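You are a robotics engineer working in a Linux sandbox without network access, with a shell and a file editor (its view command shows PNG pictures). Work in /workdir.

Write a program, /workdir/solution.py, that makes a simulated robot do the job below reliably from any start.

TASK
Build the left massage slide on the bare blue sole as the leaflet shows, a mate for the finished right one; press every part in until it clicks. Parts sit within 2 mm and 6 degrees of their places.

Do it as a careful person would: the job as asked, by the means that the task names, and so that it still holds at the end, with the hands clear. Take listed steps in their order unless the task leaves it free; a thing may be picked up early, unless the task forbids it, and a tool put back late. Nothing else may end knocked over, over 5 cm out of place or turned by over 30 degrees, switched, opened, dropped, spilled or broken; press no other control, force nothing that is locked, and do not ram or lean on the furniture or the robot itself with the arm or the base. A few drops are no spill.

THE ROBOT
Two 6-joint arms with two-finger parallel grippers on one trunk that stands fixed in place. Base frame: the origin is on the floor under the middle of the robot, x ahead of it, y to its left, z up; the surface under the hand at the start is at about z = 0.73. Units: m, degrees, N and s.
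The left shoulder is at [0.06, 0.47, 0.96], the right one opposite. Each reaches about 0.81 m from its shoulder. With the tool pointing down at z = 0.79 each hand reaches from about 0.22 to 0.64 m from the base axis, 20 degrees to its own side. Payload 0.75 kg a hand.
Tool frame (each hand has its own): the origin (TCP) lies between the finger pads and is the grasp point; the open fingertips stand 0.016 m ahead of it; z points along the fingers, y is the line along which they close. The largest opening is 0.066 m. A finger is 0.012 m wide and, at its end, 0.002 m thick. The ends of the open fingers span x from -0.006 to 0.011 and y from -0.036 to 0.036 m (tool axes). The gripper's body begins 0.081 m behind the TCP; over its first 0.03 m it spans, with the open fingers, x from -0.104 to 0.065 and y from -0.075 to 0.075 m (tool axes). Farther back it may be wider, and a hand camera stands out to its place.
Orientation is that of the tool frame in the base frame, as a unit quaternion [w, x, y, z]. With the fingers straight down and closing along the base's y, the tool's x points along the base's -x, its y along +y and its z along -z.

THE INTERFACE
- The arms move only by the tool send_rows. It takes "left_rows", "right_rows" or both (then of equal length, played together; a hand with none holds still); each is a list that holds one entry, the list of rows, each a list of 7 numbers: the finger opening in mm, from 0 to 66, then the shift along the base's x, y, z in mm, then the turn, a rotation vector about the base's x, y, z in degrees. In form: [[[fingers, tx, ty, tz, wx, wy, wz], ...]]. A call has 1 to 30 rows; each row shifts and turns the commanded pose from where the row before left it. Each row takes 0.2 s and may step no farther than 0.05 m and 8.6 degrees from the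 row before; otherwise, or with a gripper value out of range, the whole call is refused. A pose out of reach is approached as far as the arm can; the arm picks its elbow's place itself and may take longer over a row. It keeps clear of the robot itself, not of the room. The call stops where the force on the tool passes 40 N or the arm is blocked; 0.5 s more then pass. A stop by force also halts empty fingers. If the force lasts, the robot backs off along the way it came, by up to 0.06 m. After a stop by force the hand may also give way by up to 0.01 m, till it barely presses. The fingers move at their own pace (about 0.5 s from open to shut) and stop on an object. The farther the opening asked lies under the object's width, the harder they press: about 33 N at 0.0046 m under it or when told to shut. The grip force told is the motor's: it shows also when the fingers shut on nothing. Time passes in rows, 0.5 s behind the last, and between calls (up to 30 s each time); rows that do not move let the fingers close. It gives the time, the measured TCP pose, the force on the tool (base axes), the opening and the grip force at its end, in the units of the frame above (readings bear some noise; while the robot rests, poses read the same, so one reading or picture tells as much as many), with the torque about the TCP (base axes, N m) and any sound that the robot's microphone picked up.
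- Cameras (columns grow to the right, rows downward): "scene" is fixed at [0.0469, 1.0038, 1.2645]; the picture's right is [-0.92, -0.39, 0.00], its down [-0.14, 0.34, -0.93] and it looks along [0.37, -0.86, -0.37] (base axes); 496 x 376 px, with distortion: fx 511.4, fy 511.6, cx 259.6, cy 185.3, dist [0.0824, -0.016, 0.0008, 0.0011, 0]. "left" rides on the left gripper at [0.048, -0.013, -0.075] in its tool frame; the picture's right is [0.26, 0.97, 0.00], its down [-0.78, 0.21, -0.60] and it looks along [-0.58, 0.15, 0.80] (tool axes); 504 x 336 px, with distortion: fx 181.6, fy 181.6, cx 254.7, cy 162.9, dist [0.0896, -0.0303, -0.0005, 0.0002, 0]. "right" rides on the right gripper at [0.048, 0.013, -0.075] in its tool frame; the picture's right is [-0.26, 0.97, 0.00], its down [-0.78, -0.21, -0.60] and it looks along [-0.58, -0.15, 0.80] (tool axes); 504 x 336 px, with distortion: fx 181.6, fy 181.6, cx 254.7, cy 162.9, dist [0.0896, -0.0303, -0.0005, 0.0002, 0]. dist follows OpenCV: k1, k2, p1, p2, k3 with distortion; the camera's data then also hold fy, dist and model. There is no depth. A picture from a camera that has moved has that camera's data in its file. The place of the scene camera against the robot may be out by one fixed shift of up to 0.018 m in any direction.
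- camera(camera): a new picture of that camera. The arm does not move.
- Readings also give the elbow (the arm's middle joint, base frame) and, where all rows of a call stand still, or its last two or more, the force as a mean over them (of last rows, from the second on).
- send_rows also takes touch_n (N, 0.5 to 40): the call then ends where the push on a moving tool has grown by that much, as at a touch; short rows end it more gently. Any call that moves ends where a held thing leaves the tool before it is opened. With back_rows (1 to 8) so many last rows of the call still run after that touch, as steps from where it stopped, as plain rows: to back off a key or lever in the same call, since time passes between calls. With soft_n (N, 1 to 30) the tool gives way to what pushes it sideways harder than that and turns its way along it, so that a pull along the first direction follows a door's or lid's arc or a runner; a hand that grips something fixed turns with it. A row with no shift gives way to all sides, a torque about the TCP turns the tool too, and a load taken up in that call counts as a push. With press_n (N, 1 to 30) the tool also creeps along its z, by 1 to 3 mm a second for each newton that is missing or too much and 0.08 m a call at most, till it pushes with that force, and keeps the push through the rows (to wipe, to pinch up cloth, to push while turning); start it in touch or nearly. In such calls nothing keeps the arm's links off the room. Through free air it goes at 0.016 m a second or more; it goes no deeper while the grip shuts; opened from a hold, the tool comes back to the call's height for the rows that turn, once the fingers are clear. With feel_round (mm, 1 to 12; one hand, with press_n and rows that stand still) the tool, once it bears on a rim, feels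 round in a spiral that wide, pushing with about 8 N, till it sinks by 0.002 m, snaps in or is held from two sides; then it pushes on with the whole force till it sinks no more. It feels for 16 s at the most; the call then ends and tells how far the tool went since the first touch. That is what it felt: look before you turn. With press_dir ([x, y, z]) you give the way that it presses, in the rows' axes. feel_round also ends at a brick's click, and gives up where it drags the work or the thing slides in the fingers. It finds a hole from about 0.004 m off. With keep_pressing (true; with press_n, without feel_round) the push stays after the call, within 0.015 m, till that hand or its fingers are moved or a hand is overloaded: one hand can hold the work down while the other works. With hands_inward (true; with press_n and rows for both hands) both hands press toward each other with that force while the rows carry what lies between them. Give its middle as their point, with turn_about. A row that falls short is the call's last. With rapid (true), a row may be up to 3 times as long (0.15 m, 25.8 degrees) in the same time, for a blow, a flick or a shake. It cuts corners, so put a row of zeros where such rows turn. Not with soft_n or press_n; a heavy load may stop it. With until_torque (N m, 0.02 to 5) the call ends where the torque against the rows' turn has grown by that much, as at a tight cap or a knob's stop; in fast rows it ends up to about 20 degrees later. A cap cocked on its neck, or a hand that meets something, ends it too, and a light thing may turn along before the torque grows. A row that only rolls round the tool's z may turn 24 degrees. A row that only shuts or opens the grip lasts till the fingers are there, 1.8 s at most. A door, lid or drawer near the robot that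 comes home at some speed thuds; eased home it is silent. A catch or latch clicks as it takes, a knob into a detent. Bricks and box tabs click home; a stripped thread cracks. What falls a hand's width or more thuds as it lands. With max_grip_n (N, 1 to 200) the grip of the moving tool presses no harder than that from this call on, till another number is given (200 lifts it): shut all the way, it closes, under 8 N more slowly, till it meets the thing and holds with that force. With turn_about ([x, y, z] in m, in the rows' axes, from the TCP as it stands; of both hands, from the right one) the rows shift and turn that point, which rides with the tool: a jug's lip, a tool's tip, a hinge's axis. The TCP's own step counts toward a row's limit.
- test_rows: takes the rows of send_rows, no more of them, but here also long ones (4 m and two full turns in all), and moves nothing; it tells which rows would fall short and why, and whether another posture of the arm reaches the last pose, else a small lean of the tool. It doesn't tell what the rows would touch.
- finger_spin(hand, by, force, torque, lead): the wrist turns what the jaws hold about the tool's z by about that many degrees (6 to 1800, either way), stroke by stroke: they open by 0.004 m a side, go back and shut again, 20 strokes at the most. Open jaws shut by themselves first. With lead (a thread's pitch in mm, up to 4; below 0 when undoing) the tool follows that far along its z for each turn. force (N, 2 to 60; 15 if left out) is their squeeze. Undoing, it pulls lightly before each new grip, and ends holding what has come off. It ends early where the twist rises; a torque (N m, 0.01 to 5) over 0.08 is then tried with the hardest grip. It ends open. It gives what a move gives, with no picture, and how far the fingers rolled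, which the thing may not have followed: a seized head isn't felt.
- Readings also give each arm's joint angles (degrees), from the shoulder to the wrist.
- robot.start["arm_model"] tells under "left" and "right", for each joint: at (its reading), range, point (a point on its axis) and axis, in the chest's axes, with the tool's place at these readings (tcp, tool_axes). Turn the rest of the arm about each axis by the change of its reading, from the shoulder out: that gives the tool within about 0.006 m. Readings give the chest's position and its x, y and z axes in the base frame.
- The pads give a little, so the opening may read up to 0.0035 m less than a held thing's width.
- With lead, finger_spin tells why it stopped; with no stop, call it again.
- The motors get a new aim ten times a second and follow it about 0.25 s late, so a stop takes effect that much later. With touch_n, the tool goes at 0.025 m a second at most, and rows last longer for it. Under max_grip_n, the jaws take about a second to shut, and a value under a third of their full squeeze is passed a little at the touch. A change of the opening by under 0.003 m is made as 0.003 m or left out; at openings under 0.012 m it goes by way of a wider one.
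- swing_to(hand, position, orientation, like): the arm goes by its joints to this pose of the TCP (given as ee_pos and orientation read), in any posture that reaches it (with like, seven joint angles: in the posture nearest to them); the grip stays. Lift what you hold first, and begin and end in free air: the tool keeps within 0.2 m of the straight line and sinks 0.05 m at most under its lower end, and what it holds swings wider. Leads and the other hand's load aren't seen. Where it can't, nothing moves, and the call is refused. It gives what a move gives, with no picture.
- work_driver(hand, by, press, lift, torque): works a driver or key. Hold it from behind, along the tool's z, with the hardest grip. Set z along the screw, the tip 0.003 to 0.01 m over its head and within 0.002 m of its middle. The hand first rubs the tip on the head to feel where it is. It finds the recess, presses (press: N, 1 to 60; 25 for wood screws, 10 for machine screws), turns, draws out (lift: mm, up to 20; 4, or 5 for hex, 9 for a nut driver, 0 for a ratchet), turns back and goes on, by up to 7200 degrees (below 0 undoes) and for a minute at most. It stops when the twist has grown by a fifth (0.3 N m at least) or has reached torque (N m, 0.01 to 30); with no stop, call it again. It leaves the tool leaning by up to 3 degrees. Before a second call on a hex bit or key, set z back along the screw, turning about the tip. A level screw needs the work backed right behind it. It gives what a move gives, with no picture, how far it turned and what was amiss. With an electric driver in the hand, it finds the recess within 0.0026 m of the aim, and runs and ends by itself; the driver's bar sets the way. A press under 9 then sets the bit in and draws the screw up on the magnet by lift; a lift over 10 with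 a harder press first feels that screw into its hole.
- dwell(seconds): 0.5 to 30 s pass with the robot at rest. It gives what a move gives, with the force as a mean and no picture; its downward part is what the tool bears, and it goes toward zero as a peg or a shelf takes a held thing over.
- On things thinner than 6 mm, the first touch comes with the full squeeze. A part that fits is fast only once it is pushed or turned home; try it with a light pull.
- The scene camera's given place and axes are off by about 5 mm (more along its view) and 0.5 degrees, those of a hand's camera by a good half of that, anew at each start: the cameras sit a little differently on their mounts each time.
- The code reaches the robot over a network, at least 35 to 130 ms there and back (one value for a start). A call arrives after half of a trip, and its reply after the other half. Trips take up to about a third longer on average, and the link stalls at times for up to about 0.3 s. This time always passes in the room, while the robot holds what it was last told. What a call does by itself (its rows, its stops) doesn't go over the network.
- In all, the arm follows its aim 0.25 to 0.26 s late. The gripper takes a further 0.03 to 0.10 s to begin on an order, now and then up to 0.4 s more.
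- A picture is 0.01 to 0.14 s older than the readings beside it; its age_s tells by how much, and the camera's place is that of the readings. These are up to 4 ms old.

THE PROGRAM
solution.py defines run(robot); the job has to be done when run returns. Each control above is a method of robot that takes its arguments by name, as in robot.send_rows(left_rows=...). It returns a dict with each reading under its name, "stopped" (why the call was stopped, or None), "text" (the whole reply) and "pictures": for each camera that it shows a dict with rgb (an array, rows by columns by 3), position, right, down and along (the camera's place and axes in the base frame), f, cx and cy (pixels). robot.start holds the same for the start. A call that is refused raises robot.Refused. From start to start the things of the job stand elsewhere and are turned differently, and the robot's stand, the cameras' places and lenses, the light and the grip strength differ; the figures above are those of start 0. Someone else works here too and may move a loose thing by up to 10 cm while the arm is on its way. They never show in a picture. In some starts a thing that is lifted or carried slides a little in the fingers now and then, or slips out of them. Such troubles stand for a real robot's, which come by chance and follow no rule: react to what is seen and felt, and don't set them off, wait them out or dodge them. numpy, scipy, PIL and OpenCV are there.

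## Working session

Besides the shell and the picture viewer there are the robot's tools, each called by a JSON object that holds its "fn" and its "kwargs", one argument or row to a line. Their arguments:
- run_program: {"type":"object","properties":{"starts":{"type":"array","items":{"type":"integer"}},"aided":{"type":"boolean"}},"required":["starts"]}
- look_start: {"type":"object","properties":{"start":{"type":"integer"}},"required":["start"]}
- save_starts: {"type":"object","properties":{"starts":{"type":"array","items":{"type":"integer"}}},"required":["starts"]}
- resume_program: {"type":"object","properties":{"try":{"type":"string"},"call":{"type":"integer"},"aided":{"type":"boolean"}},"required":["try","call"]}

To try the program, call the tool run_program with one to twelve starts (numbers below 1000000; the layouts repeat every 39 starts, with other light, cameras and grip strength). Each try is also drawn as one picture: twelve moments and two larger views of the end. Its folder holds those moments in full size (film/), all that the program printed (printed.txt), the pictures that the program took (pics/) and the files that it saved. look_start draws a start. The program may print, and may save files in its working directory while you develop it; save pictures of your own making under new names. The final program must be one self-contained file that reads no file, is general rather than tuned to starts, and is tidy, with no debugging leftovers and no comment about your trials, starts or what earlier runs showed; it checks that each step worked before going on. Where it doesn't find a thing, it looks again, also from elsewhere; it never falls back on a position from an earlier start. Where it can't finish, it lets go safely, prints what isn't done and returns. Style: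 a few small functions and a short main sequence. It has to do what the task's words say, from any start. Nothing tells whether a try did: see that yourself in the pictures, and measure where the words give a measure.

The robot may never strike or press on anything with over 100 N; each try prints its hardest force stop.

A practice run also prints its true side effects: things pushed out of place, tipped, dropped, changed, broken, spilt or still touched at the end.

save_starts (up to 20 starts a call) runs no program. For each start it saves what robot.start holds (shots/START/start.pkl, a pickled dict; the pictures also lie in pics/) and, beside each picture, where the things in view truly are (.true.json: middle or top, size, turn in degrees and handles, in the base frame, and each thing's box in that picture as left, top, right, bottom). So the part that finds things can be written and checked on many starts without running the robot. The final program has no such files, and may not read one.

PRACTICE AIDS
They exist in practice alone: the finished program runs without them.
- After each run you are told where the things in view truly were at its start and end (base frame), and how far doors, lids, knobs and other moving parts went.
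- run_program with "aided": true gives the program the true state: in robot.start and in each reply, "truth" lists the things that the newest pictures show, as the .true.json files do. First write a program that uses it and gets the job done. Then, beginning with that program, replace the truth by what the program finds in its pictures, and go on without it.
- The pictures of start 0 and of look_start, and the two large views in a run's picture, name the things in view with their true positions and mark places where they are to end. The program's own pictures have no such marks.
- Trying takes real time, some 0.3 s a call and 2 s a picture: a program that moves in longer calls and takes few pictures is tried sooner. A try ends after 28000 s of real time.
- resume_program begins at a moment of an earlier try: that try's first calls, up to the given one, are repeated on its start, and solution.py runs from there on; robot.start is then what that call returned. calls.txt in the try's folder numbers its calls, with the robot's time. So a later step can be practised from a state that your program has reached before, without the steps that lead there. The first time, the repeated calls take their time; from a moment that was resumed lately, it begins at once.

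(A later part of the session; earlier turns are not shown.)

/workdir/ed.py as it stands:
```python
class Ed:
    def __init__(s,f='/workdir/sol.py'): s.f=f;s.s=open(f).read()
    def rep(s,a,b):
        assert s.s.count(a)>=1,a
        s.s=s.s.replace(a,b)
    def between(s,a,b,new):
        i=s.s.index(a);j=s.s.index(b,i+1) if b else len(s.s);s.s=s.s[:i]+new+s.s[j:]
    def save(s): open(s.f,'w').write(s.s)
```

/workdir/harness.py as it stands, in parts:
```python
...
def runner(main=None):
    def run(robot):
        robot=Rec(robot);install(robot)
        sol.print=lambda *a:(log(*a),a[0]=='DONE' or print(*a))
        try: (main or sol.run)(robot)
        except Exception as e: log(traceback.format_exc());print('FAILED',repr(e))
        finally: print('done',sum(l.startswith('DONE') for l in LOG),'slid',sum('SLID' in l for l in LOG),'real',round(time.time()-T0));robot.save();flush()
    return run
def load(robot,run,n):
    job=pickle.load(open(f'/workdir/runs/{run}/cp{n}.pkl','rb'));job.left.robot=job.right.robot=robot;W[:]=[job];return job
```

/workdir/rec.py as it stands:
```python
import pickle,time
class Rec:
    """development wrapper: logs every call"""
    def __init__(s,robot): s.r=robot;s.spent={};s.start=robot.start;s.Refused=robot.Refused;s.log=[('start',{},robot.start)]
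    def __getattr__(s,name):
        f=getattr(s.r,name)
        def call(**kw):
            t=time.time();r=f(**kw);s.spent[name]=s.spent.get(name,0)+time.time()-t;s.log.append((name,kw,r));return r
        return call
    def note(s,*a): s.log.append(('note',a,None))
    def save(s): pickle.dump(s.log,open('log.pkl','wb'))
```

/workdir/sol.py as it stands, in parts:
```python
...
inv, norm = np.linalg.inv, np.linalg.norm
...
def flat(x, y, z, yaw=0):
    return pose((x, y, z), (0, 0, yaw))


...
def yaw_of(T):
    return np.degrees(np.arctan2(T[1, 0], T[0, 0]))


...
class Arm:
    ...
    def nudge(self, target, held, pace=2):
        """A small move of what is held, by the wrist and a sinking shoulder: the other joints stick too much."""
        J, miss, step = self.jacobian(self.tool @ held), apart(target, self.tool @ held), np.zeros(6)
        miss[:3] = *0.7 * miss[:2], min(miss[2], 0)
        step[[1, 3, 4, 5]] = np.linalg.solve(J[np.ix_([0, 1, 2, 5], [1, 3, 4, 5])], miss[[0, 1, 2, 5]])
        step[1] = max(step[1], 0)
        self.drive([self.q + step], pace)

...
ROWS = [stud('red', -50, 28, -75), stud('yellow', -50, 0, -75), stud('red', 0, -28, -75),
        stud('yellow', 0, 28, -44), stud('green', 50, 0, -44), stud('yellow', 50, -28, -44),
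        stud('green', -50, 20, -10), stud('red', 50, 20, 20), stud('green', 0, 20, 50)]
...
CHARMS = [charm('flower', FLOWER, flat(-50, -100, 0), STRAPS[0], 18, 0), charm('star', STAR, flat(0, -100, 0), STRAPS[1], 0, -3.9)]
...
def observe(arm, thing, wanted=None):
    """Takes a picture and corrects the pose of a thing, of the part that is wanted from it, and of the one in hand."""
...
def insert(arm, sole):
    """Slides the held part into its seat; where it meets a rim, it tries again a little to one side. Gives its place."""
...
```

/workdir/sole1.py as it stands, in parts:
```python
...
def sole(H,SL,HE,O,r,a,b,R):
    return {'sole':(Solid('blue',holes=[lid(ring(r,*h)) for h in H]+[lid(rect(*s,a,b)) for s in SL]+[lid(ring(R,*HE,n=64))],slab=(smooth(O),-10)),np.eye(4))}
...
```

```bash
cd /workdir; grep PROBE runs/031_start145/log.txt | head -2 | cut -c1-700; cat > q11.py <<'EOF'
import pickle,glob,numpy as np
np.set_printoptions(precision=1,suppress=True,linewidth=170)
for f in sorted(glob.glob('runs/031_*/log.pkl')):
    L=pickle.load(open(f,'rb'));print(f)
    for n,a,_ in L:
        if n=='note':
            tag,name,told,seen,t=a
            g=lambda s:[v for k,v in t.items() if s in k]
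            c,s=g(name),g('bare') or g('strap')
            key=[k for k in s[0] if 'turn' in k or 'yaw' in k][0]
            print(f'  {name:7s}{tag:8s}',told,seen,round((c[0][key]-s[0][key]+180)%360-180,1) if c else None)
EOF
python q11.py
```

```text
PROBE above flower -1.5 -2.6 10.6 -0.1 0.1 -0.2 | -1.6 -2.7 10.6 -0.1 0.1 -0.2 | [{'name': 'flower charm', 'centre': [0.354, -0.043, 0.804], 'size': [0.023, 0.023, 0.015], 'yaw': 89.0, 'tilt': 0, 'foot_top_z': [0.796, 0.811]}, {'name': 'bare blue sole', 'centre': [0.416, -0.047, 0.74], 'size': [0.11, 0.262, 0.02], 'yaw': 89.0, 'tilt': 0, 'foot_top_z': [0.73, 0.75]}]
PROBE entered flower -1.0 -0.8 3.5 0.3 0.0 -0.1 | -0.5 -0.2 3.5 0.3 0.0 0.7 | [{'name': 'flower charm', 'centre': [0.356, -0.044, 0.797], 'size': [0.023, 0.023, 0.015], 'yaw': 89.0, 'tilt': 0, 'foot_top_z': [0.789, 0.804]}, {'name': 'bare blue sole', 'centre': [0.416, -0.046, 0.74], 'size': [0.11, 0.262, 0.02], 'yaw': 89.0, 'tilt': 0, 'foot_top_z': [0.73, 0.75]}]
runs/031_start123/log.pkl
  flower above    [ 1.7  0.7 14.3  0.3 -0.1  0.5] [ 1.7  0.7 14.4  0.3 -0.1  0.3] 0.0
  flower entered  [0.9 0.1 3.4 0.6 0.3 0.1] [ 0.4  0.1  3.3  0.5  0.2 -1.3] -1.0
  flower snapped  [ 0.4  0.5  0.5  0.8  0.5 -0.1] [-0.1  0.1  0.2  0.8  0.3 -1. ] -1.0
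  flower relaxed  [ 0.3  0.2  0.4  0.9  0.5 -0.1] [-0.1  0.1  0.2  0.8  0.3 -1.2] -1.0
  star   above    [-0.5  0.7 14.3  0.2 -0.1  0.1] [-0.5  0.7 14.1  0.2 -0.1  0.1] None
  star   entered  [ 0.4  0.5  3.4  0.7  0.2 -0. ] [-0.1  0.1  3.5  0.7  0.   0.3] None
  star   snapped  [-0.3  0.7 -1.1  1.   0.3 -0.1] [ 0.5  0.4 -0.7  0.7  0.2  1.4] None
  star   relaxed  [-0.7  0.1 -1.2  0.6  0.5 -0. ] [ 0.3  0.3 -0.5  0.4  0.2  1.4] None
runs/031_start133/log.pkl
  flower above    [-0.1  0.9 12.8  0.2  0.3 -0.7] [-0.2  0.9 12.8  0.2  0.2 -0.8] 0.0
  flower entered  [ 1.2  0.5  2.2  0.4 -0.1  0. ] [-0.1 -0.2  2.4  0.4 -0.1 -1.5] 1.0
  flower snapped  [0.8 0.7 0.3 0.5 0.1 0.1] [-0.5 -0.1  0.6  0.4  0.1 -0.8] 1.0
  flower relaxed  [0.2 0.2 0.4 0.3 0.4 0.1] [-0.6 -0.2  0.7  0.2  0.3 -0.6] 1.0
  star   above    [-0.3 -0.7 14.9  0.3 -0.2 -0.4] [-0.4 -0.8 14.7  0.3 -0.2 -0.4] None
  star   entered  [-0.  -0.8  1.9  0.7 -0.1 -0.3] [ 0.1 -0.3  1.6  0.6  0.3  0.2] None
  star   snapped  [-0.4 -0.4  0.2  0.9 -0.1 -0.6] [-0.1  0.1 -0.   0.9  0.3  0.2] None
  star   relaxed  [-0.7 -1.   0.1  0.6 -0.  -0.7] [-0.2  0.1  0.   0.6  0.3 -0.4] None
runs/031_start145/log.pkl
  flower above    [-1.5 -2.6 10.6 -0.1  0.1 -0.2] [-1.6 -2.7 10.6 -0.1  0.1 -0.2] 0.0
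  flower entered  [-1.  -0.8  3.5  0.3  0.  -0.1] [-0.5 -0.2  3.5  0.3  0.   0.7] 0.0
  flower snapped  [-1.  -0.6 -0.2  0.2  0.5 -0. ] [-0.4  0.1  0.8  0.3  0.7  0.6] 0.0
  flower relaxed  [-1.7 -1.   0.5  0.3  0.4  0.2] [-0.3  0.1  0.8  0.4  0.4  0.5] 0.0
  star   above    [-0.  -0.  14.6  0.1 -0.   0.3] [-0.2 -0.1 14.5  0.1 -0.   0.3] None
  star   entered  [-0.2 -0.4  3.2  0.5  0.4 -0.2] [-0.2  0.   3.1  0.6  0.5  0.3] None
  star   snapped  [-0.4  0.1 -0.4  0.5  0.7 -0.4] [-0.5  0.5  0.1  0.6  0.7 -0.6] None
  star   relaxed  [-1.4  1.1  0.3  0.2  0.3 -0.3] [-0.4  0.5  0.   0.2  1.  -0.8] None
runs/031_start148/log.pkl
  flower above    [ 0.8 -0.5 14.2  0.2 -0.2 -0.4] [ 0.6 -0.6 14.   0.2 -0.3 -0.5] -1.0
  flower entered  [ 0.1 -0.3  3.3  0.4 -0.  -0.1] [-0.8 -0.1  3.5  0.4 -0.2  0.2] 0.0
  flower snapped  [-0.7 -0.4  0.4  0.3  0.5 -0.3] [-0.6  0.2  0.8  0.2  0.3 -0.1] 0.0
  flower relaxed  [-3.1 -0.1  1.  -0.   0.4  0.1] [-0.7  0.2  0.8 -0.  -0.2  0.1] 0.0
  star   above    [-0.3  0.1 14.4  0.2 -0.2  0.3] [-0.5  0.1 14.1  0.2 -0.2  0.6] None
  star   entered  [-1.9 -1.2  2.9 -0.  -0.2  0.2] [-0.7 -0.3  3.2 -0.  -0.2  0.3] None
  star   snapped  [-2.7 -1.9 -0.1 -0.2  0.2 -0.1] [-0.3  0.1 -0.2 -0.2  0.3  0.2] None
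  star   relaxed  [-2.7 -2.1 -0.3 -0.5  0.1 -0. ] [-0.3  0.1 -0.1 -0.5  0.2  0.2] None
runs/031_start150/log.pkl
  flower above    [ 0.7 -1.1 15.1  0.2 -0.1  0.7] [ 0.7 -1.1 15.   0.2 -0.1  0.6] 1.0
  flower entered  [-0.6 -0.6  2.4  0.5  0.3  0.1] [-1.  -0.4  2.6  0.5  0.2 -0.5] 0.0
  flower snapped  [-0.3 -0.3  0.4  0.5  0.2 -0. ] [-0.7 -0.2  0.7  0.3  0.2 -0.1] 0.0
  flower relaxed  [ 0.1  0.1  0.8  0.5  0.  -0. ] [-0.7 -0.2  0.8  0.4 -0.1 -0.2] 0.0
  star   above    [-1.5 -1.  16.1  0.2 -0.1  1. ] [-1.4 -1.3 15.7  0.2 -0.2 -0.4] None
  star   entered  [-0.8  0.1  3.4  0.9 -0.1  0.1] [-0.6  0.2  3.4  0.9 -0.1 -0.8] None
  star   snapped  [-1.3 -0.2  0.2  0.8  0.1  0.1] [-1.3  0.2  0.8  0.8  0.2 -0.5] None
  star   relaxed  [-1.3 -0.4  0.4  0.6  0.1  0. ] [-1.1  0.1  1.2  0.7 -0.2 -1.5] None
runs/031_start155/log.pkl
  flower above    [-0.3  0.  15.3  0.3 -0.2  1.2] [-0.3 -0.  15.2  0.4 -0.3  1.4] 1.0
  flower entered  [ 0.  -0.2  3.   1.1  0.1 -0. ] [-0.7 -0.3  3.1  0.9  0.1 -1.7] 0.0
  flower snapped  [ 0.3 -0.1  0.1  0.8  0.1 -0.3] [-0.6 -0.3  0.6  0.8  0.1 -1.7] -1.0
  flower relaxed  [-0.2 -0.2  0.4  0.8  0.1 -0.1] [-0.7 -0.3  0.6  0.7  0.2 -1.6] 0.0
  star   above    [ 0.1 -0.5 16.4  0.  -0.  -0.3] [ 0.1 -0.6 16.2 -0.  -0.  -0.3] None
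  star   entered  [-0.2 -0.3  3.   0.  -0.2 -0.1] [-0.7 -0.4  2.9  0.1 -0.1 -0.2] None
  star   snapped  [-1.7 -0.3 -0.4 -0.   0.5  0.2] [-1.2 -0.2  0.7 -0.  -0.   0.7] None
  star   relaxed  [-2.5 -1.4 -0.2 -0.3  0.7  0. ] [-1.2 -0.1  0.7 -0.3  0.1  0.4] None
```

```bash
cd /workdir; cat > e3.py <<'EOF'
from ed import Ed
e=Ed()
e.rep('''def press(arm, clicks):''','''def square(arm, sole, place):
    """Turns a charm true on its peg before it is pressed fast: sliding it in may have turned the sole."""
    with suppress(Trouble):
        observe(arm, sole)
    T = arm.tool @ arm.held
    arm.nudge(T @ flat(0, 0, 0, yaw_of(inv(T) @ sole.pose @ place)), arm.held)


def press(arm, clicks):''')
e.rep("""        press(arm, clicks)
        self.sole.model""","""        if part in CHARMS:
            square(arm, self.sole, place)
        press(arm, clicks)
        self.sole.model""")
e.save()
EOF
python e3.py; cp sol.py sol_v6.py
cat > solution.py <<'EOF'
import sys; sys.path.insert(0,'/workdir')
import harness
run=harness.runner()
EOF
python -c "
import sol
print(sol.HEEL in sol.CHARMS, sol.CHARMS[1] in sol.CHARMS, sol.ROWS[0] in sol.CHARMS)"
```

```text
False True False
```

{"fn": "run_program", "kwargs": {
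  "starts": [134,150,155,161,162,163,164,165,166,167,168,169]
}}

```text
start 134: the program ran to its end; ended at 1073 s after 657 calls; force stops 0; side effects: none; picture: runs/032_start134/film.png
truly, at the start (base frame, m): bare blue sole middle [0.475, -0.116, 0.74], turned 153.0 degrees; heel cushion middle [0.66, -0.356, 0.74], turned -164.0 degrees; arch pad middle [0.623, 0.241, 0.743], turned 178.0 degrees; toe ridge middle [0.604, 0.122, 0.742], turned 178.0 degrees; red massage stud middle [0.473, 0.266, 0.743], turned 178.0 degrees; yellow massage stud middle [0.523, 0.264, 0.743], turned 178.0 degrees; red massage stud middle [0.472, 0.216, 0.743], turned 178.0 degrees; yellow massage stud middle [0.522, 0.215, 0.743], turned 178.0 degrees; green massage stud middle [0.573, 0.263, 0.743], turned 178.0 degrees; yellow massage stud middle [0.52, 0.165, 0.743], turned 178.0 degrees; green massage stud middle [0.572, 0.213, 0.743], turned 178.0 degrees; red massage stud middle [0.47, 0.166, 0.743], turned 178.0 degrees; green massage stud middle [0.57, 0.163, 0.743], turned 178.0 degrees; low slide strap middle [0.397, -0.337, 0.756], turned 148.0 degrees; tall slide strap middle [0.524, -0.33, 0.764], turned -169.0 degrees; flower charm middle [0.468, 0.116, 0.742], turned 178.0 degrees
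truly, at the end (base frame, m): bare blue sole middle [0.47, -0.109, 0.74], turned 156.0 degrees; heel cushion middle [0.508, -0.023, 0.749], turned -163.0 degrees; arch pad middle [0.464, -0.082, 0.752], turned -24.0 degrees; toe ridge middle [0.426, -0.202, 0.751], turned 157.0 degrees; red massage stud middle [0.498, -0.097, 0.751], turned 137.0 degrees; yellow massage stud middle [0.428, -0.136, 0.751], turned 177.0 degrees; red massage stud middle [0.415, -0.164, 0.751], turned -143.0 degrees; yellow massage stud middle [0.479, -0.158, 0.751], turned 156.0 degrees; green massage stud middle [0.453, -0.147, 0.751], turned 171.0 degrees; yellow massage stud middle [0.441, -0.175, 0.751], turned -143.0 degrees; green massage stud middle [0.51, -0.069, 0.751], turned 155.0 degrees; red massage stud middle [0.466, -0.187, 0.751], turned 145.0 degrees; green massage stud middle [0.485, -0.124, 0.751], turned -103.0 degrees; low slide strap middle [0.446, -0.164, 0.767], turned -24.0 degrees; tall slide strap middle [0.465, -0.122, 0.774], turned -24.0 degrees; flower charm middle [0.445, -0.163, 0.794], turned 156.0 degrees
done 16 slid 0 real 1321

start 150: the program ran to its end; ended at 1145 s after 677 calls; force stops 0; side effects: none; picture: runs/032_start150/film.png
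truly, at the start (base frame, m): bare blue sole middle [0.505, -0.117, 0.74], turned -169.0 degrees; heel cushion middle [0.543, -0.349, 0.74], turned 159.0 degrees; arch pad middle [0.54, 0.264, 0.743], turned -161.0 degrees; toe ridge middle [0.564, 0.146, 0.742], turned -161.0 degrees; red massage stud middle [0.391, 0.234, 0.743], turned -161.0 degrees; yellow massage stud middle [0.439, 0.251, 0.743], turned -161.0 degrees; red massage stud middle [0.408, 0.187, 0.743], turned -161.0 degrees; yellow massage stud middle [0.455, 0.203, 0.743], turned -161.0 degrees; green massage stud middle [0.486, 0.267, 0.743], turned -161.0 degrees; yellow massage stud middle [0.471, 0.156, 0.743], turned -161.0 degrees; green massage stud middle [0.502, 0.219, 0.743], turned -161.0 degrees; red massage stud middle [0.424, 0.14, 0.743], turned -161.0 degrees; green massage stud middle [0.518, 0.172, 0.743], turned -161.0 degrees; low slide strap middle [0.383, -0.326, 0.756], turned 170.0 degrees; tall slide strap middle [0.625, -0.433, 0.764], turned 159.0 degrees; flower charm middle [0.439, 0.092, 0.742], turned -161.0 degrees
truly, at the end (base frame, m): bare blue sole middle [0.498, -0.111, 0.74], turned -164.0 degrees; heel cushion middle [0.472, -0.021, 0.749], turned -102.0 degrees; arch pad middle [0.476, -0.094, 0.752], turned 16.0 degrees; toe ridge middle [0.524, -0.211, 0.751], turned -165.0 degrees; red massage stud middle [0.511, -0.084, 0.751], turned -165.0 degrees; yellow massage stud middle [0.483, -0.159, 0.751], turned -104.0 degrees; yellow massage stud middle [0.537, -0.144, 0.751], turned -138.0 degrees; green massage stud middle [0.51, -0.151, 0.751], turned -135.0 degrees; yellow massage stud middle [0.518, -0.181, 0.751], turned -54.0 degrees;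 green massage stud middle [0.503, -0.055, 0.751], turned -124.0 degrees; low slide strap middle [0.515, -0.169, 0.767], turned 16.0 degrees; tall slide strap middle [0.502, -0.124, 0.774], turned 16.0 degrees; flower charm middle [0.514, -0.169, 0.794], turned -165.0 degrees; star charm middle [0.501, -0.125, 0.809], turned -164.0 degrees; figure three type middle [0.552, 0.413, 0.753], turned -90.0 degrees; type case middle [0.515, 0.49, 0.735], turned -90.0 degrees
done 16 slid 1 real 1388

start 155: the program ran to its end; ended at 1093 s after 668 calls; force stops 0; side effects: none; picture: runs/032_start155/film.png
truly, at the start (base frame, m): bare blue sole middle [0.472, -0.1, 0.74], turned -157.0 degrees; heel cushion middle [0.61, -0.348, 0.74], turned -158.0 degrees; arch pad middle [0.515, 0.288, 0.743], turned -156.0 degrees; toe ridge middle [0.55, 0.172, 0.742], turned -156.0 degrees; red massage stud middle [0.37, 0.246, 0.743], turned -156.0 degrees; yellow massage stud middle [0.416, 0.266, 0.743], turned -156.0 degrees; red massage stud middle [0.39, 0.201, 0.743], turned -156.0 degrees; yellow massage stud middle [0.436, 0.221, 0.743], turned -156.0 degrees; green massage stud middle [0.462, 0.286, 0.743], turned -156.0 degrees; yellow massage stud middle [0.456, 0.175, 0.743], turned -156.0 degrees; green massage stud middle [0.482, 0.24, 0.743], turned -156.0 degrees; red massage stud middle [0.41, 0.155, 0.743], turned -156.0 degrees; green massage stud middle [0.502, 0.195, 0.743], turned -156.0 degrees; low slide strap middle [0.499, -0.335, 0.756], turned -165.0 degrees; tall slide strap middle [0.489, -0.463, 0.764], turned 176.0 degrees; flower charm middle [0.429, 0.109, 0.742], turned -156.0 degrees
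truly, at the end (base frame, m): bare blue sole middle [0.464, -0.102, 0.74], turned -155.0 degrees; heel cushion middle [0.425, -0.017, 0.749], turned -104.0 degrees; arch pad middle [0.44, -0.089, 0.752], turned -155.0 degrees; toe ridge middle [0.505, -0.196, 0.751], turned -155.0 degrees; red massage stud middle [0.474, -0.073, 0.751], turned -136.0 degrees; yellow massage stud middle [0.457, -0.152, 0.751], turned -136.0 degrees; yellow massage stud middle [0.508, -0.128, 0.751], turned -134.0 degrees; green massage stud middle [0.482, -0.14, 0.751], turned -155.0 degrees; yellow massage stud middle [0.495, -0.168, 0.751], turned -15.0 degrees; green massage stud middle [0.461, -0.046, 0.751], turned -135.0 degrees; red massage stud middle [0.521, -0.156, 0.751], turned -134.0 degrees; green massage stud middle [0.486, -0.101, 0.751], turned -4.0 degrees; low slide strap middle [0.49, -0.156, 0.767], turned 25.0 degrees; tall slide strap middle [0.471, -0.114, 0.774], turned 25.0 degrees; flower charm middle [0.489, -0.157, 0.794], turned -154.0 degrees; star charm middle [0.47, -0.115, 0.809], turned -154.0 degrees
done 16 slid 0 real 1323

start 161: the program ran to its end; ended at 1090 s after 666 calls; force stops 0; side effects: none; picture: runs/032_start161/film.png
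truly, at the start (base frame, m): bare blue sole middle [0.451, -0.142, 0.74], turned -152.0 degrees; heel cushion middle [0.637, -0.337, 0.74], turned 161.0 degrees; arch pad middle [0.508, 0.231, 0.743], turned 175.0 degrees; toe ridge middle [0.483, 0.112, 0.742], turned 175.0 degrees; red massage stud middle [0.36, 0.263, 0.743], turned 175.0 degrees; yellow massage stud middle [0.41, 0.259, 0.743], turned 175.0 degrees; red massage stud middle [0.356, 0.213, 0.743], turned 175.0 degrees; yellow massage stud middle [0.406, 0.209, 0.743], turned 175.0 degrees; green massage stud middle [0.46, 0.255, 0.743], turned 175.0 degrees; yellow massage stud middle [0.402, 0.159, 0.743], turned 175.0 degrees; green massage stud middle [0.456, 0.205, 0.743], turned 175.0 degrees; red massage stud middle [0.352, 0.163, 0.743], turned 175.0 degrees; green massage stud middle [0.452, 0.155, 0.743], turned 175.0 degrees; low slide strap middle [0.524, -0.33, 0.756], turned -174.0 degrees; tall slide strap middle [0.473, -0.463, 0.764], turned -172.0 degrees; flower charm middle [0.347, 0.114, 0.742], turned 175.0 degrees
truly, at the end (base frame, m): bare blue sole middle [0.447, -0.149, 0.74], turned -155.0 degrees; heel cushion middle [0.407, -0.064, 0.749], turned -154.0 degrees; arch pad middle [0.423, -0.137, 0.752], turned 26.0 degrees; toe ridge middle [0.489, -0.244, 0.751], turned -154.0 degrees; red massage stud middle [0.456, -0.121, 0.751], turned 14.0 degrees; yellow massage stud middle [0.44, -0.199, 0.751], turned 175.0 degrees; red massage stud middle [0.453, -0.227, 0.751], turned 5.0 degrees; yellow massage stud middle [0.491, -0.175, 0.751], turned -175.0 degrees; green massage stud middle [0.466, -0.187, 0.751], turned -175.0 degrees; yellow massage stud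 middle [0.479, -0.215, 0.751], turned -24.0 degrees; green massage stud middle [0.443, -0.094, 0.751], turned 5.0 degrees; green massage stud middle [0.469, -0.148, 0.751], turned -144.0 degrees; low slide strap middle [0.473, -0.203, 0.767], turned 25.0 degrees; tall slide strap middle [0.454, -0.162, 0.774], turned 25.0 degrees; flower charm middle [0.473, -0.204, 0.794], turned -153.0 degrees; star charm middle [0.453, -0.162, 0.809], turned -155.0 degrees
done 16 slid 0 real 1337

start 162: the program ran to its end; ended at 1078 s after 656 calls; force stops 0; side effects: none; picture: runs/032_start162/film.png
truly, at the start (base frame, m): bare blue sole middle [0.467, -0.112, 0.74], turned 168.0 degrees; heel cushion middle [0.611, -0.335, 0.74], turned -178.0 degrees; arch pad middle [0.627, 0.242, 0.743], turned -177.0 degrees; toe ridge middle [0.618, 0.121, 0.742], turned -177.0 degrees; red massage stud middle [0.476, 0.253, 0.743], turned -177.0 degrees; yellow massage stud middle [0.526, 0.256, 0.743], turned -177.0 degrees; red massage stud middle [0.479, 0.203, 0.743], turned -177.0 degrees; yellow massage stud middle [0.528, 0.206, 0.743], turned -177.0 degrees; green massage stud middle [0.576, 0.259, 0.743], turned -177.0 degrees; yellow massage stud middle [0.531, 0.156, 0.743], turned -177.0 degrees; green massage stud middle [0.578, 0.209, 0.743], turned -177.0 degrees; red massage stud middle [0.481, 0.154, 0.743], turned -177.0 degrees; green massage stud middle [0.581, 0.159, 0.743], turned -177.0 degrees; low slide strap middle [0.466, -0.318, 0.756], turned 172.0 degrees; tall slide strap middle [0.47, -0.455, 0.764], turned 175.0 degrees; flower charm middle [0.484, 0.104, 0.742], turned -177.0 degrees
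truly, at the end (base frame, m): bare blue sole middle [0.463, -0.111, 0.74], turned 167.0 degrees; heel cushion middle [0.484, -0.02, 0.749], turned 169.0 degrees; arch pad middle [0.451, -0.086, 0.752], turned -13.0 degrees; toe ridge middle [0.437, -0.211, 0.751], turned 168.0 degrees; red massage stud middle [0.487, -0.094, 0.751], turned 168.0 degrees; yellow massage stud middle [0.426, -0.146, 0.751], turned -143.0 degrees; red massage stud middle [0.419, -0.176, 0.751], turned -124.0 degrees; yellow massage stud middle [0.481, -0.159, 0.751], turned 178.0 degrees; green massage stud middle [0.453, -0.152, 0.751], turned -151.0 degrees; yellow massage stud middle [0.446, -0.182, 0.751], turned -102.0 degrees; green massage stud middle [0.494, -0.065, 0.751], turned -74.0 degrees; red massage stud middle [0.474, -0.189, 0.751], turned -62.0 degrees; green massage stud middle [0.481, -0.124, 0.751], turned -122.0 degrees; low slide strap middle [0.449, -0.17, 0.767], turned -14.0 degrees; tall slide strap middle [0.46, -0.125, 0.774], turned -13.0 degrees; flower charm middle [0.449, -0.17, 0.794], turned 166.0 degrees
done 16 slid 0 real 1345

start 163: the program ran to its end; ended at 1067 s after 655 calls; force stops 0; side effects: none; picture: runs/032_start163/film.png
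truly, at the start (base frame, m): bare blue sole middle [0.474, -0.086, 0.74], turned -154.0 degrees; heel cushion middle [0.623, -0.289, 0.74], turned -168.0 degrees; arch pad middle [0.587, 0.252, 0.743], turned 168.0 degrees; toe ridge middle [0.548, 0.138, 0.742], turned 168.0 degrees; red massage stud middle [0.444, 0.302, 0.743], turned 168.0 degrees; yellow massage stud middle [0.493, 0.292, 0.743], turned 168.0 degrees; red massage stud middle [0.434, 0.253, 0.743], turned 168.0 degrees; yellow massage stud middle [0.483, 0.243, 0.743], turned 168.0 degrees; green massage stud middle [0.542, 0.282, 0.743], turned 168.0 degrees; yellow massage stud middle [0.473, 0.194, 0.743], turned 168.0 degrees; green massage stud middle [0.532, 0.233, 0.743], turned 168.0 degrees; red massage stud middle [0.424, 0.204, 0.743], turned 168.0 degrees; green massage stud middle [0.522, 0.184, 0.743], turned 168.0 degrees; low slide strap middle [0.511, -0.292, 0.756], turned -152.0 degrees; tall slide strap middle [0.531, -0.428, 0.764], turned 157.0 degrees; flower charm middle [0.413, 0.155, 0.742], turned 168.0 degrees
truly, at the end (base frame, m): bare blue sole middle [0.473, -0.092, 0.74], turned -155.0 degrees; heel cushion middle [0.432, -0.007, 0.749], turned -154.0 degrees; arch pad middle [0.448, -0.079, 0.752], turned 26.0 degrees; red massage stud middle [0.481, -0.063, 0.751], turned 175.0 degrees; yellow massage stud middle [0.465, -0.141, 0.751], turned -164.0 degrees; green massage stud middle [0.469, -0.036, 0.751], turned -175.0 degrees; green massage stud middle [0.494, -0.09, 0.751], turned -144.0 degrees; low slide strap middle [0.498, -0.146, 0.767], turned 25.0 degrees; tall slide strap middle [0.479, -0.104, 0.774], turned 26.0 degrees; flower charm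 middle [0.498, -0.146, 0.794], turned -152.0 degrees; star charm middle [0.478, -0.105, 0.809], turned -154.0 degrees; figure three type middle [0.552, 0.413, 0.753], turned -90.0 degrees; parts board middle [0.503, 0.214, 0.736], turned -102.0 degrees; type case middle [0.515, 0.49, 0.735], turned -90.0 degrees
done 16 slid 0 real 1311

start 164: the program ran to its end; ended at 1181 s after 682 calls; force stops 0; side effects: none; picture: runs/032_start164/film.png
truly, at the start (base frame, m): bare blue sole middle [0.509, -0.101, 0.74], turned 172.0 degrees; heel cushion middle [0.573, -0.346, 0.74], turned 161.0 degrees; arch pad middle [0.56, 0.292, 0.743], turned -146.0 degrees; toe ridge middle [0.614, 0.184, 0.742], turned -146.0 degrees; red massage stud middle [0.424, 0.225, 0.743], turned -146.0 degrees; yellow massage stud middle [0.465, 0.253, 0.743], turned -146.0 degrees; red massage stud middle [0.451, 0.184, 0.743], turned -146.0 degrees; yellow massage stud middle [0.493, 0.211, 0.743], turned -146.0 degrees; green massage stud middle [0.507, 0.281, 0.743], turned -146.0 degrees; yellow massage stud middle [0.521, 0.17, 0.743], turned -146.0 degrees; green massage stud middle [0.535, 0.239, 0.743], turned -146.0 degrees; red massage stud middle [0.479, 0.142, 0.743], turned -146.0 degrees; green massage stud middle [0.562, 0.198, 0.743], turned -146.0 degrees; low slide strap middle [0.436, -0.327, 0.756], turned 171.0 degrees; tall slide strap middle [0.455, -0.453, 0.764], turned 175.0 degrees; flower charm middle [0.506, 0.1, 0.742], turned -146.0 degrees
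truly, at the end (base frame, m): bare blue sole middle [0.504, -0.102, 0.74], turned 169.0 degrees; heel cushion middle [0.521, -0.01, 0.749], turned -130.0 degrees; arch pad middle [0.491, -0.077, 0.752], turned -11.0 degrees; toe ridge middle [0.482, -0.203, 0.751], turned -10.0 degrees; red massage stud middle [0.527, -0.084, 0.751], turned -161.0 degrees; yellow massage stud middle [0.468, -0.138, 0.751], turned -161.0 degrees; red massage stud middle [0.463, -0.169, 0.751], turned -90.0 degrees; yellow massage stud middle [0.523, -0.149, 0.751], turned -31.0 degrees; green massage stud middle [0.496, -0.144, 0.751], turned -39.0 degrees; yellow massage stud middle [0.49, -0.174, 0.751], turned -91.0 degrees; green massage stud middle [0.533, -0.055, 0.751], turned -162.0 degrees; red massage stud middle [0.518, -0.179, 0.751], turned -129.0 degrees; green massage stud middle [0.522, -0.114, 0.751], turned -131.0 degrees; low slide strap middle [0.493, -0.161, 0.767], turned -11.0 degrees; tall slide strap middle [0.501, -0.116, 0.774], turned -11.0 degrees; flower charm middle [0.492, -0.161, 0.794], turned 167.0 degrees
the low strap is not where it was: trying again
done 16 slid 0 real 1427

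start 165: the program ran to its end; ended at 1110 s after 683 calls; force stops 0; side effects: none; picture: runs/032_start165/film.png
truly, at the start (base frame, m): bare blue sole middle [0.505, -0.068, 0.74], turned -176.0 degrees; heel cushion middle [0.646, -0.294, 0.74], turned -170.0 degrees; arch pad middle [0.587, 0.287, 0.743], turned -165.0 degrees; toe ridge middle [0.603, 0.167, 0.742], turned -165.0 degrees; red massage stud middle [0.437, 0.268, 0.743], turned -165.0 degrees; yellow massage stud middle [0.485, 0.281, 0.743], turned -165.0 degrees; red massage stud middle [0.45, 0.219, 0.743], turned -165.0 degrees; yellow massage stud middle [0.498, 0.232, 0.743], turned -165.0 degrees; green massage stud middle [0.533, 0.293, 0.743], turned -165.0 degrees; yellow massage stud middle [0.511, 0.184, 0.743], turned -165.0 degrees; green massage stud middle [0.546, 0.245, 0.743], turned -165.0 degrees; red massage stud middle [0.462, 0.171, 0.743], turned -165.0 degrees; green massage stud middle [0.559, 0.197, 0.743], turned -165.0 degrees; low slide strap middle [0.513, -0.278, 0.756], turned -173.0 degrees; tall slide strap middle [0.574, -0.444, 0.764], turned 160.0 degrees; flower charm middle [0.474, 0.123, 0.742], turned -165.0 degrees
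truly, at the end (base frame, m): bare blue sole middle [0.505, -0.067, 0.74], turned -176.0 degrees; heel cushion middle [0.499, 0.026, 0.749], turned 175.0 degrees; arch pad middle [0.487, -0.047, 0.752], turned 4.0 degrees; toe ridge middle [0.509, -0.17, 0.751], turned -176.0 degrees; red massage stud middle [0.524, -0.044, 0.751], turned -176.0 degrees; yellow massage stud middle [0.48, -0.111, 0.751], turned -155.0 degrees; red massage stud middle [0.482, -0.142, 0.751], turned -91.0 degrees; yellow massage stud middle [0.536, -0.108, 0.751], turned -165.0 degrees; green massage stud middle [0.508, -0.109, 0.751], turned -46.0 degrees; yellow massage stud middle [0.51, -0.14, 0.751], turned -56.0 degrees; green massage stud middle [0.522, -0.014, 0.751], turned -167.0 degrees; red massage stud middle [0.538, -0.139, 0.751], turned -156.0 degrees; green massage stud middle [0.526, -0.074, 0.751], turned -136.0 degrees; low slide strap middle [0.509, -0.127, 0.767], turned 3.0 degrees; tall slide strap middle [0.506, -0.081, 0.774], turned 4.0 degrees; flower charm middle [0.508, -0.127, 0.794], turned -177.0 degrees
done 16 slid 0 real 1359

start 166: the program ran to its end; ended at 1165 s after 684 calls; force stops 0; side effects: none; picture: runs/032_start166/film.png
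truly, at the start (base frame, m): bare blue sole middle [0.505, -0.139, 0.74], turned -171.0 degrees; heel cushion middle [0.595, -0.35, 0.74], turned -180.0 degrees; arch pad middle [0.566, 0.235, 0.743], turned 169.0 degrees; toe ridge middle [0.529, 0.12, 0.742], turned 169.0 degrees; red massage stud middle [0.423, 0.283, 0.743], turned 169.0 degrees; yellow massage stud middle [0.472, 0.273, 0.743], turned 169.0 degrees; red massage stud middle [0.413, 0.234, 0.743], turned 169.0 degrees; yellow massage stud middle [0.462, 0.224, 0.743], turned 169.0 degrees; green massage stud middle [0.521, 0.264, 0.743], turned 169.0 degrees; yellow massage stud middle [0.453, 0.175, 0.743], turned 169.0 degrees; green massage stud middle [0.512, 0.215, 0.743], turned 169.0 degrees; red massage stud middle [0.404, 0.184, 0.743], turned 169.0 degrees; green massage stud middle [0.502, 0.166, 0.743], turned 169.0 degrees; low slide strap middle [0.486, -0.346, 0.756], turned 170.0 degrees; tall slide strap middle [0.658, -0.283, 0.764], turned -176.0 degrees; flower charm middle [0.394, 0.136, 0.742], turned 169.0 degrees
truly, at the end (base frame, m): bare blue sole middle [0.502, -0.138, 0.74], turned -170.0 degrees; heel cushion middle [0.486, -0.045, 0.749], turned 166.0 degrees; arch pad middle [0.482, -0.119, 0.752], turned 10.0 degrees; toe ridge middle [0.517, -0.24, 0.751], turned -169.0 degrees; red massage stud middle [0.518, -0.113, 0.751], turned 160.0 degrees; yellow massage stud middle [0.482, -0.184, 0.751], turned -49.0 degrees; yellow massage stud middle [0.537, -0.174, 0.751], turned 170.0 degrees; green massage stud middle [0.51, -0.179, 0.751], turned -179.0 degrees; green massage stud middle [0.513, -0.083, 0.751], turned -170.0 degrees; green massage stud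 middle [0.523, -0.142, 0.751], turned -162.0 degrees; low slide strap middle [0.513, -0.197, 0.767], turned 10.0 degrees; tall slide strap middle [0.505, -0.152, 0.774], turned 11.0 degrees; flower charm middle [0.512, -0.197, 0.794], turned -168.0 degrees; star charm middle [0.504, -0.152, 0.809], turned -169.0 degrees; figure nine type middle [0.478, 0.464, 0.753], turned -90.0 degrees; figure eight type middle [0.478, 0.515, 0.753], turned -90.0 degrees
done 16 slid 0 real 1409

start 167: the program ran to its end; ended at 1130 s after 695 calls; force stops 0; side effects: none; picture: runs/032_start167/film.png
truly, at the start (base frame, m): bare blue sole middle [0.495, -0.116, 0.74], turned -167.0 degrees; heel cushion middle [0.573, -0.337, 0.74], turned 179.0 degrees; arch pad middle [0.573, 0.224, 0.743], turned -175.0 degrees; toe ridge middle [0.568, 0.103, 0.742], turned -175.0 degrees; red massage stud middle [0.422, 0.232, 0.743], turned -175.0 degrees; yellow massage stud middle [0.472, 0.236, 0.743], turned -175.0 degrees; red massage stud middle [0.426, 0.182, 0.743], turned -175.0 degrees; yellow massage stud middle [0.476, 0.186, 0.743], turned -175.0 degrees; green massage stud middle [0.522, 0.24, 0.743], turned -175.0 degrees; yellow massage stud middle [0.48, 0.136, 0.743], turned -175.0 degrees; green massage stud middle [0.526, 0.19, 0.743], turned -175.0 degrees; red massage stud middle [0.43, 0.132, 0.743], turned -175.0 degrees; green massage stud middle [0.53, 0.14, 0.743], turned -175.0 degrees; low slide strap middle [0.459, -0.338, 0.756], turned -152.0 degrees; tall slide strap middle [0.463, -0.457, 0.764], turned -166.0 degrees; flower charm middle [0.433, 0.082, 0.742], turned -175.0 degrees
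truly, at the end (base frame, m): bare blue sole middle [0.493, -0.125, 0.74], turned -171.0 degrees; heel cushion middle [0.479, -0.032, 0.749], turned 141.0 degrees; arch pad middle [0.473, -0.106, 0.752], turned 10.0 degrees; toe ridge middle [0.506, -0.227, 0.751], turned -171.0 degrees; red massage stud middle [0.51, -0.1, 0.751], turned -171.0 degrees; yellow massage stud middle [0.472, -0.171, 0.751], turned -110.0 degrees; red massage stud middle [0.477, -0.201, 0.751], turned -102.0 degrees; yellow massage stud middle [0.527, -0.162, 0.751], turned -39.0 degrees; green massage stud middle [0.5, -0.166, 0.751], turned -163.0 degrees; yellow massage stud middle [0.504, -0.197, 0.751], turned -102.0 degrees; green massage stud middle [0.505, -0.07, 0.751], turned -152.0 degrees; red massage stud middle [0.532, -0.193, 0.751], turned -30.0 degrees; low slide strap middle [0.502, -0.184, 0.767], turned 9.0 degrees; tall slide strap middle [0.495, -0.139, 0.774], turned 9.0 degrees; flower charm middle [0.502, -0.184, 0.794], turned -172.0 degrees; star charm middle [0.494, -0.139, 0.809], turned -171.0 degrees
done 16 slid 0 real 1410

start 168: the program ran to its end; ended at 1116 s after 681 calls; force stops 0; side effects: none; picture: runs/032_start168/film.png
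truly, at the start (base frame, m): bare blue sole middle [0.492, -0.134, 0.74], turned -177.0 degrees; heel cushion middle [0.675, -0.35, 0.74], turned -172.0 degrees; arch pad middle [0.692, 0.19, 0.743], turned 151.0 degrees; toe ridge middle [0.62, 0.092, 0.742], turned 151.0 degrees; red massage stud middle [0.57, 0.28, 0.743], turned 151.0 degrees; yellow massage stud middle [0.614, 0.256, 0.743], turned 151.0 degrees; red massage stud middle [0.546, 0.237, 0.743], turned 151.0 degrees; yellow massage stud middle [0.59, 0.212, 0.743], turned 151.0 degrees; green massage stud middle [0.658, 0.232, 0.743], turned 151.0 degrees; yellow massage stud middle [0.565, 0.169, 0.743], turned 151.0 degrees; green massage stud middle [0.633, 0.188, 0.743], turned 151.0 degrees; red massage stud middle [0.522, 0.193, 0.743], turned 151.0 degrees; green massage stud middle [0.609, 0.144, 0.743], turned 151.0 degrees; low slide strap middle [0.5, -0.341, 0.756], turned -180.0 degrees; tall slide strap middle [0.543, -0.41, 0.764], turned -176.0 degrees; flower charm middle [0.497, 0.15, 0.742], turned 151.0 degrees
truly, at the end (base frame, m): bare blue sole middle [0.485, -0.134, 0.74], turned -178.0 degrees; heel cushion middle [0.481, -0.04, 0.749], turned -138.0 degrees; arch pad middle [0.467, -0.112, 0.752], turned -179.0 degrees; toe ridge middle [0.486, -0.237, 0.751], turned -177.0 degrees; red massage stud middle [0.504, -0.111, 0.751], turned 154.0 degrees; yellow massage stud middle [0.459, -0.177, 0.751], turned -127.0 degrees; red massage stud middle [0.46, -0.208, 0.751], turned -151.0 degrees; yellow massage stud middle [0.515, -0.175, 0.751], turned -107.0 degrees; green massage stud middle [0.487, -0.176, 0.751], turned 163.0 degrees; yellow massage stud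 middle [0.488, -0.207, 0.751], turned -127.0 degrees; green massage stud middle [0.503, -0.081, 0.751], turned -103.0 degrees; red massage stud middle [0.516, -0.205, 0.751], turned 173.0 degrees; green massage stud middle [0.505, -0.141, 0.751], turned -117.0 degrees; low slide strap middle [0.487, -0.194, 0.767], turned 2.0 degrees; tall slide strap middle [0.485, -0.148, 0.774], turned 2.0 degrees; flower charm middle [0.487, -0.194, 0.794], turned -177.0 degrees
done 16 slid 0 real 1375

start 169: the program ran to its end; ended at 1124 s after 645 calls; force stops 0; side effects: none; picture: runs/032_start169/film.png
truly, at the start (base frame, m): bare blue sole middle [0.454, -0.13, 0.74], turned -177.0 degrees; heel cushion middle [0.695, -0.297, 0.74], turned -176.0 degrees; arch pad middle [0.532, 0.269, 0.743], turned -144.0 degrees; toe ridge middle [0.591, 0.164, 0.742], turned -144.0 degrees; red massage stud middle [0.399, 0.197, 0.743], turned -144.0 degrees; yellow massage stud middle [0.439, 0.226, 0.743], turned -144.0 degrees; red massage stud middle [0.428, 0.156, 0.743], turned -144.0 degrees; yellow massage stud middle [0.469, 0.186, 0.743], turned -144.0 degrees; green massage stud middle [0.48, 0.256, 0.743], turned -144.0 degrees; yellow massage stud middle [0.498, 0.146, 0.743], turned -144.0 degrees; green massage stud middle [0.509, 0.216, 0.743], turned -144.0 degrees; red massage stud middle [0.458, 0.116, 0.743], turned -144.0 degrees; green massage stud middle [0.539, 0.175, 0.743], turned -144.0 degrees; low slide strap middle [0.53, -0.361, 0.756], turned -179.0 degrees; tall slide strap middle [0.589, -0.442, 0.764], turned 175.0 degrees; flower charm middle [0.487, 0.075, 0.742], turned -144.0 degrees
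truly, at the end (base frame, m): bare blue sole middle [0.449, -0.131, 0.74], turned -175.0 degrees; heel cushion middle [0.442, -0.038, 0.749], turned 143.0 degrees; arch pad middle [0.431, -0.111, 0.752], turned -176.0 degrees; toe ridge middle [0.455, -0.234, 0.751], turned 5.0 degrees; red massage stud middle [0.468, -0.108, 0.751], turned 25.0 degrees; yellow massage stud middle [0.425, -0.176, 0.751], turned -16.0 degrees; red massage stud middle [0.428, -0.206, 0.751], turned -24.0 degrees; yellow massage stud middle [0.481, -0.171, 0.751], turned -134.0 degrees; green massage stud middle [0.453, -0.173, 0.751], turned -144.0 degrees; yellow massage stud middle [0.456, -0.204, 0.751], turned -35.0 degrees; green massage stud middle [0.465, -0.078, 0.751], turned 5.0 degrees; red massage stud middle [0.483, -0.202, 0.751], turned -25.0 degrees; green massage stud middle [0.47, -0.138, 0.751], turned -14.0 degrees; low slide strap middle [0.455, -0.191, 0.767], turned 4.0 degrees; tall slide strap middle [0.451, -0.145, 0.774], turned 4.0 degrees; flower charm middle [0.454, -0.191, 0.794], turned -178.0 degrees
done 16 slid 0 real 1346
```

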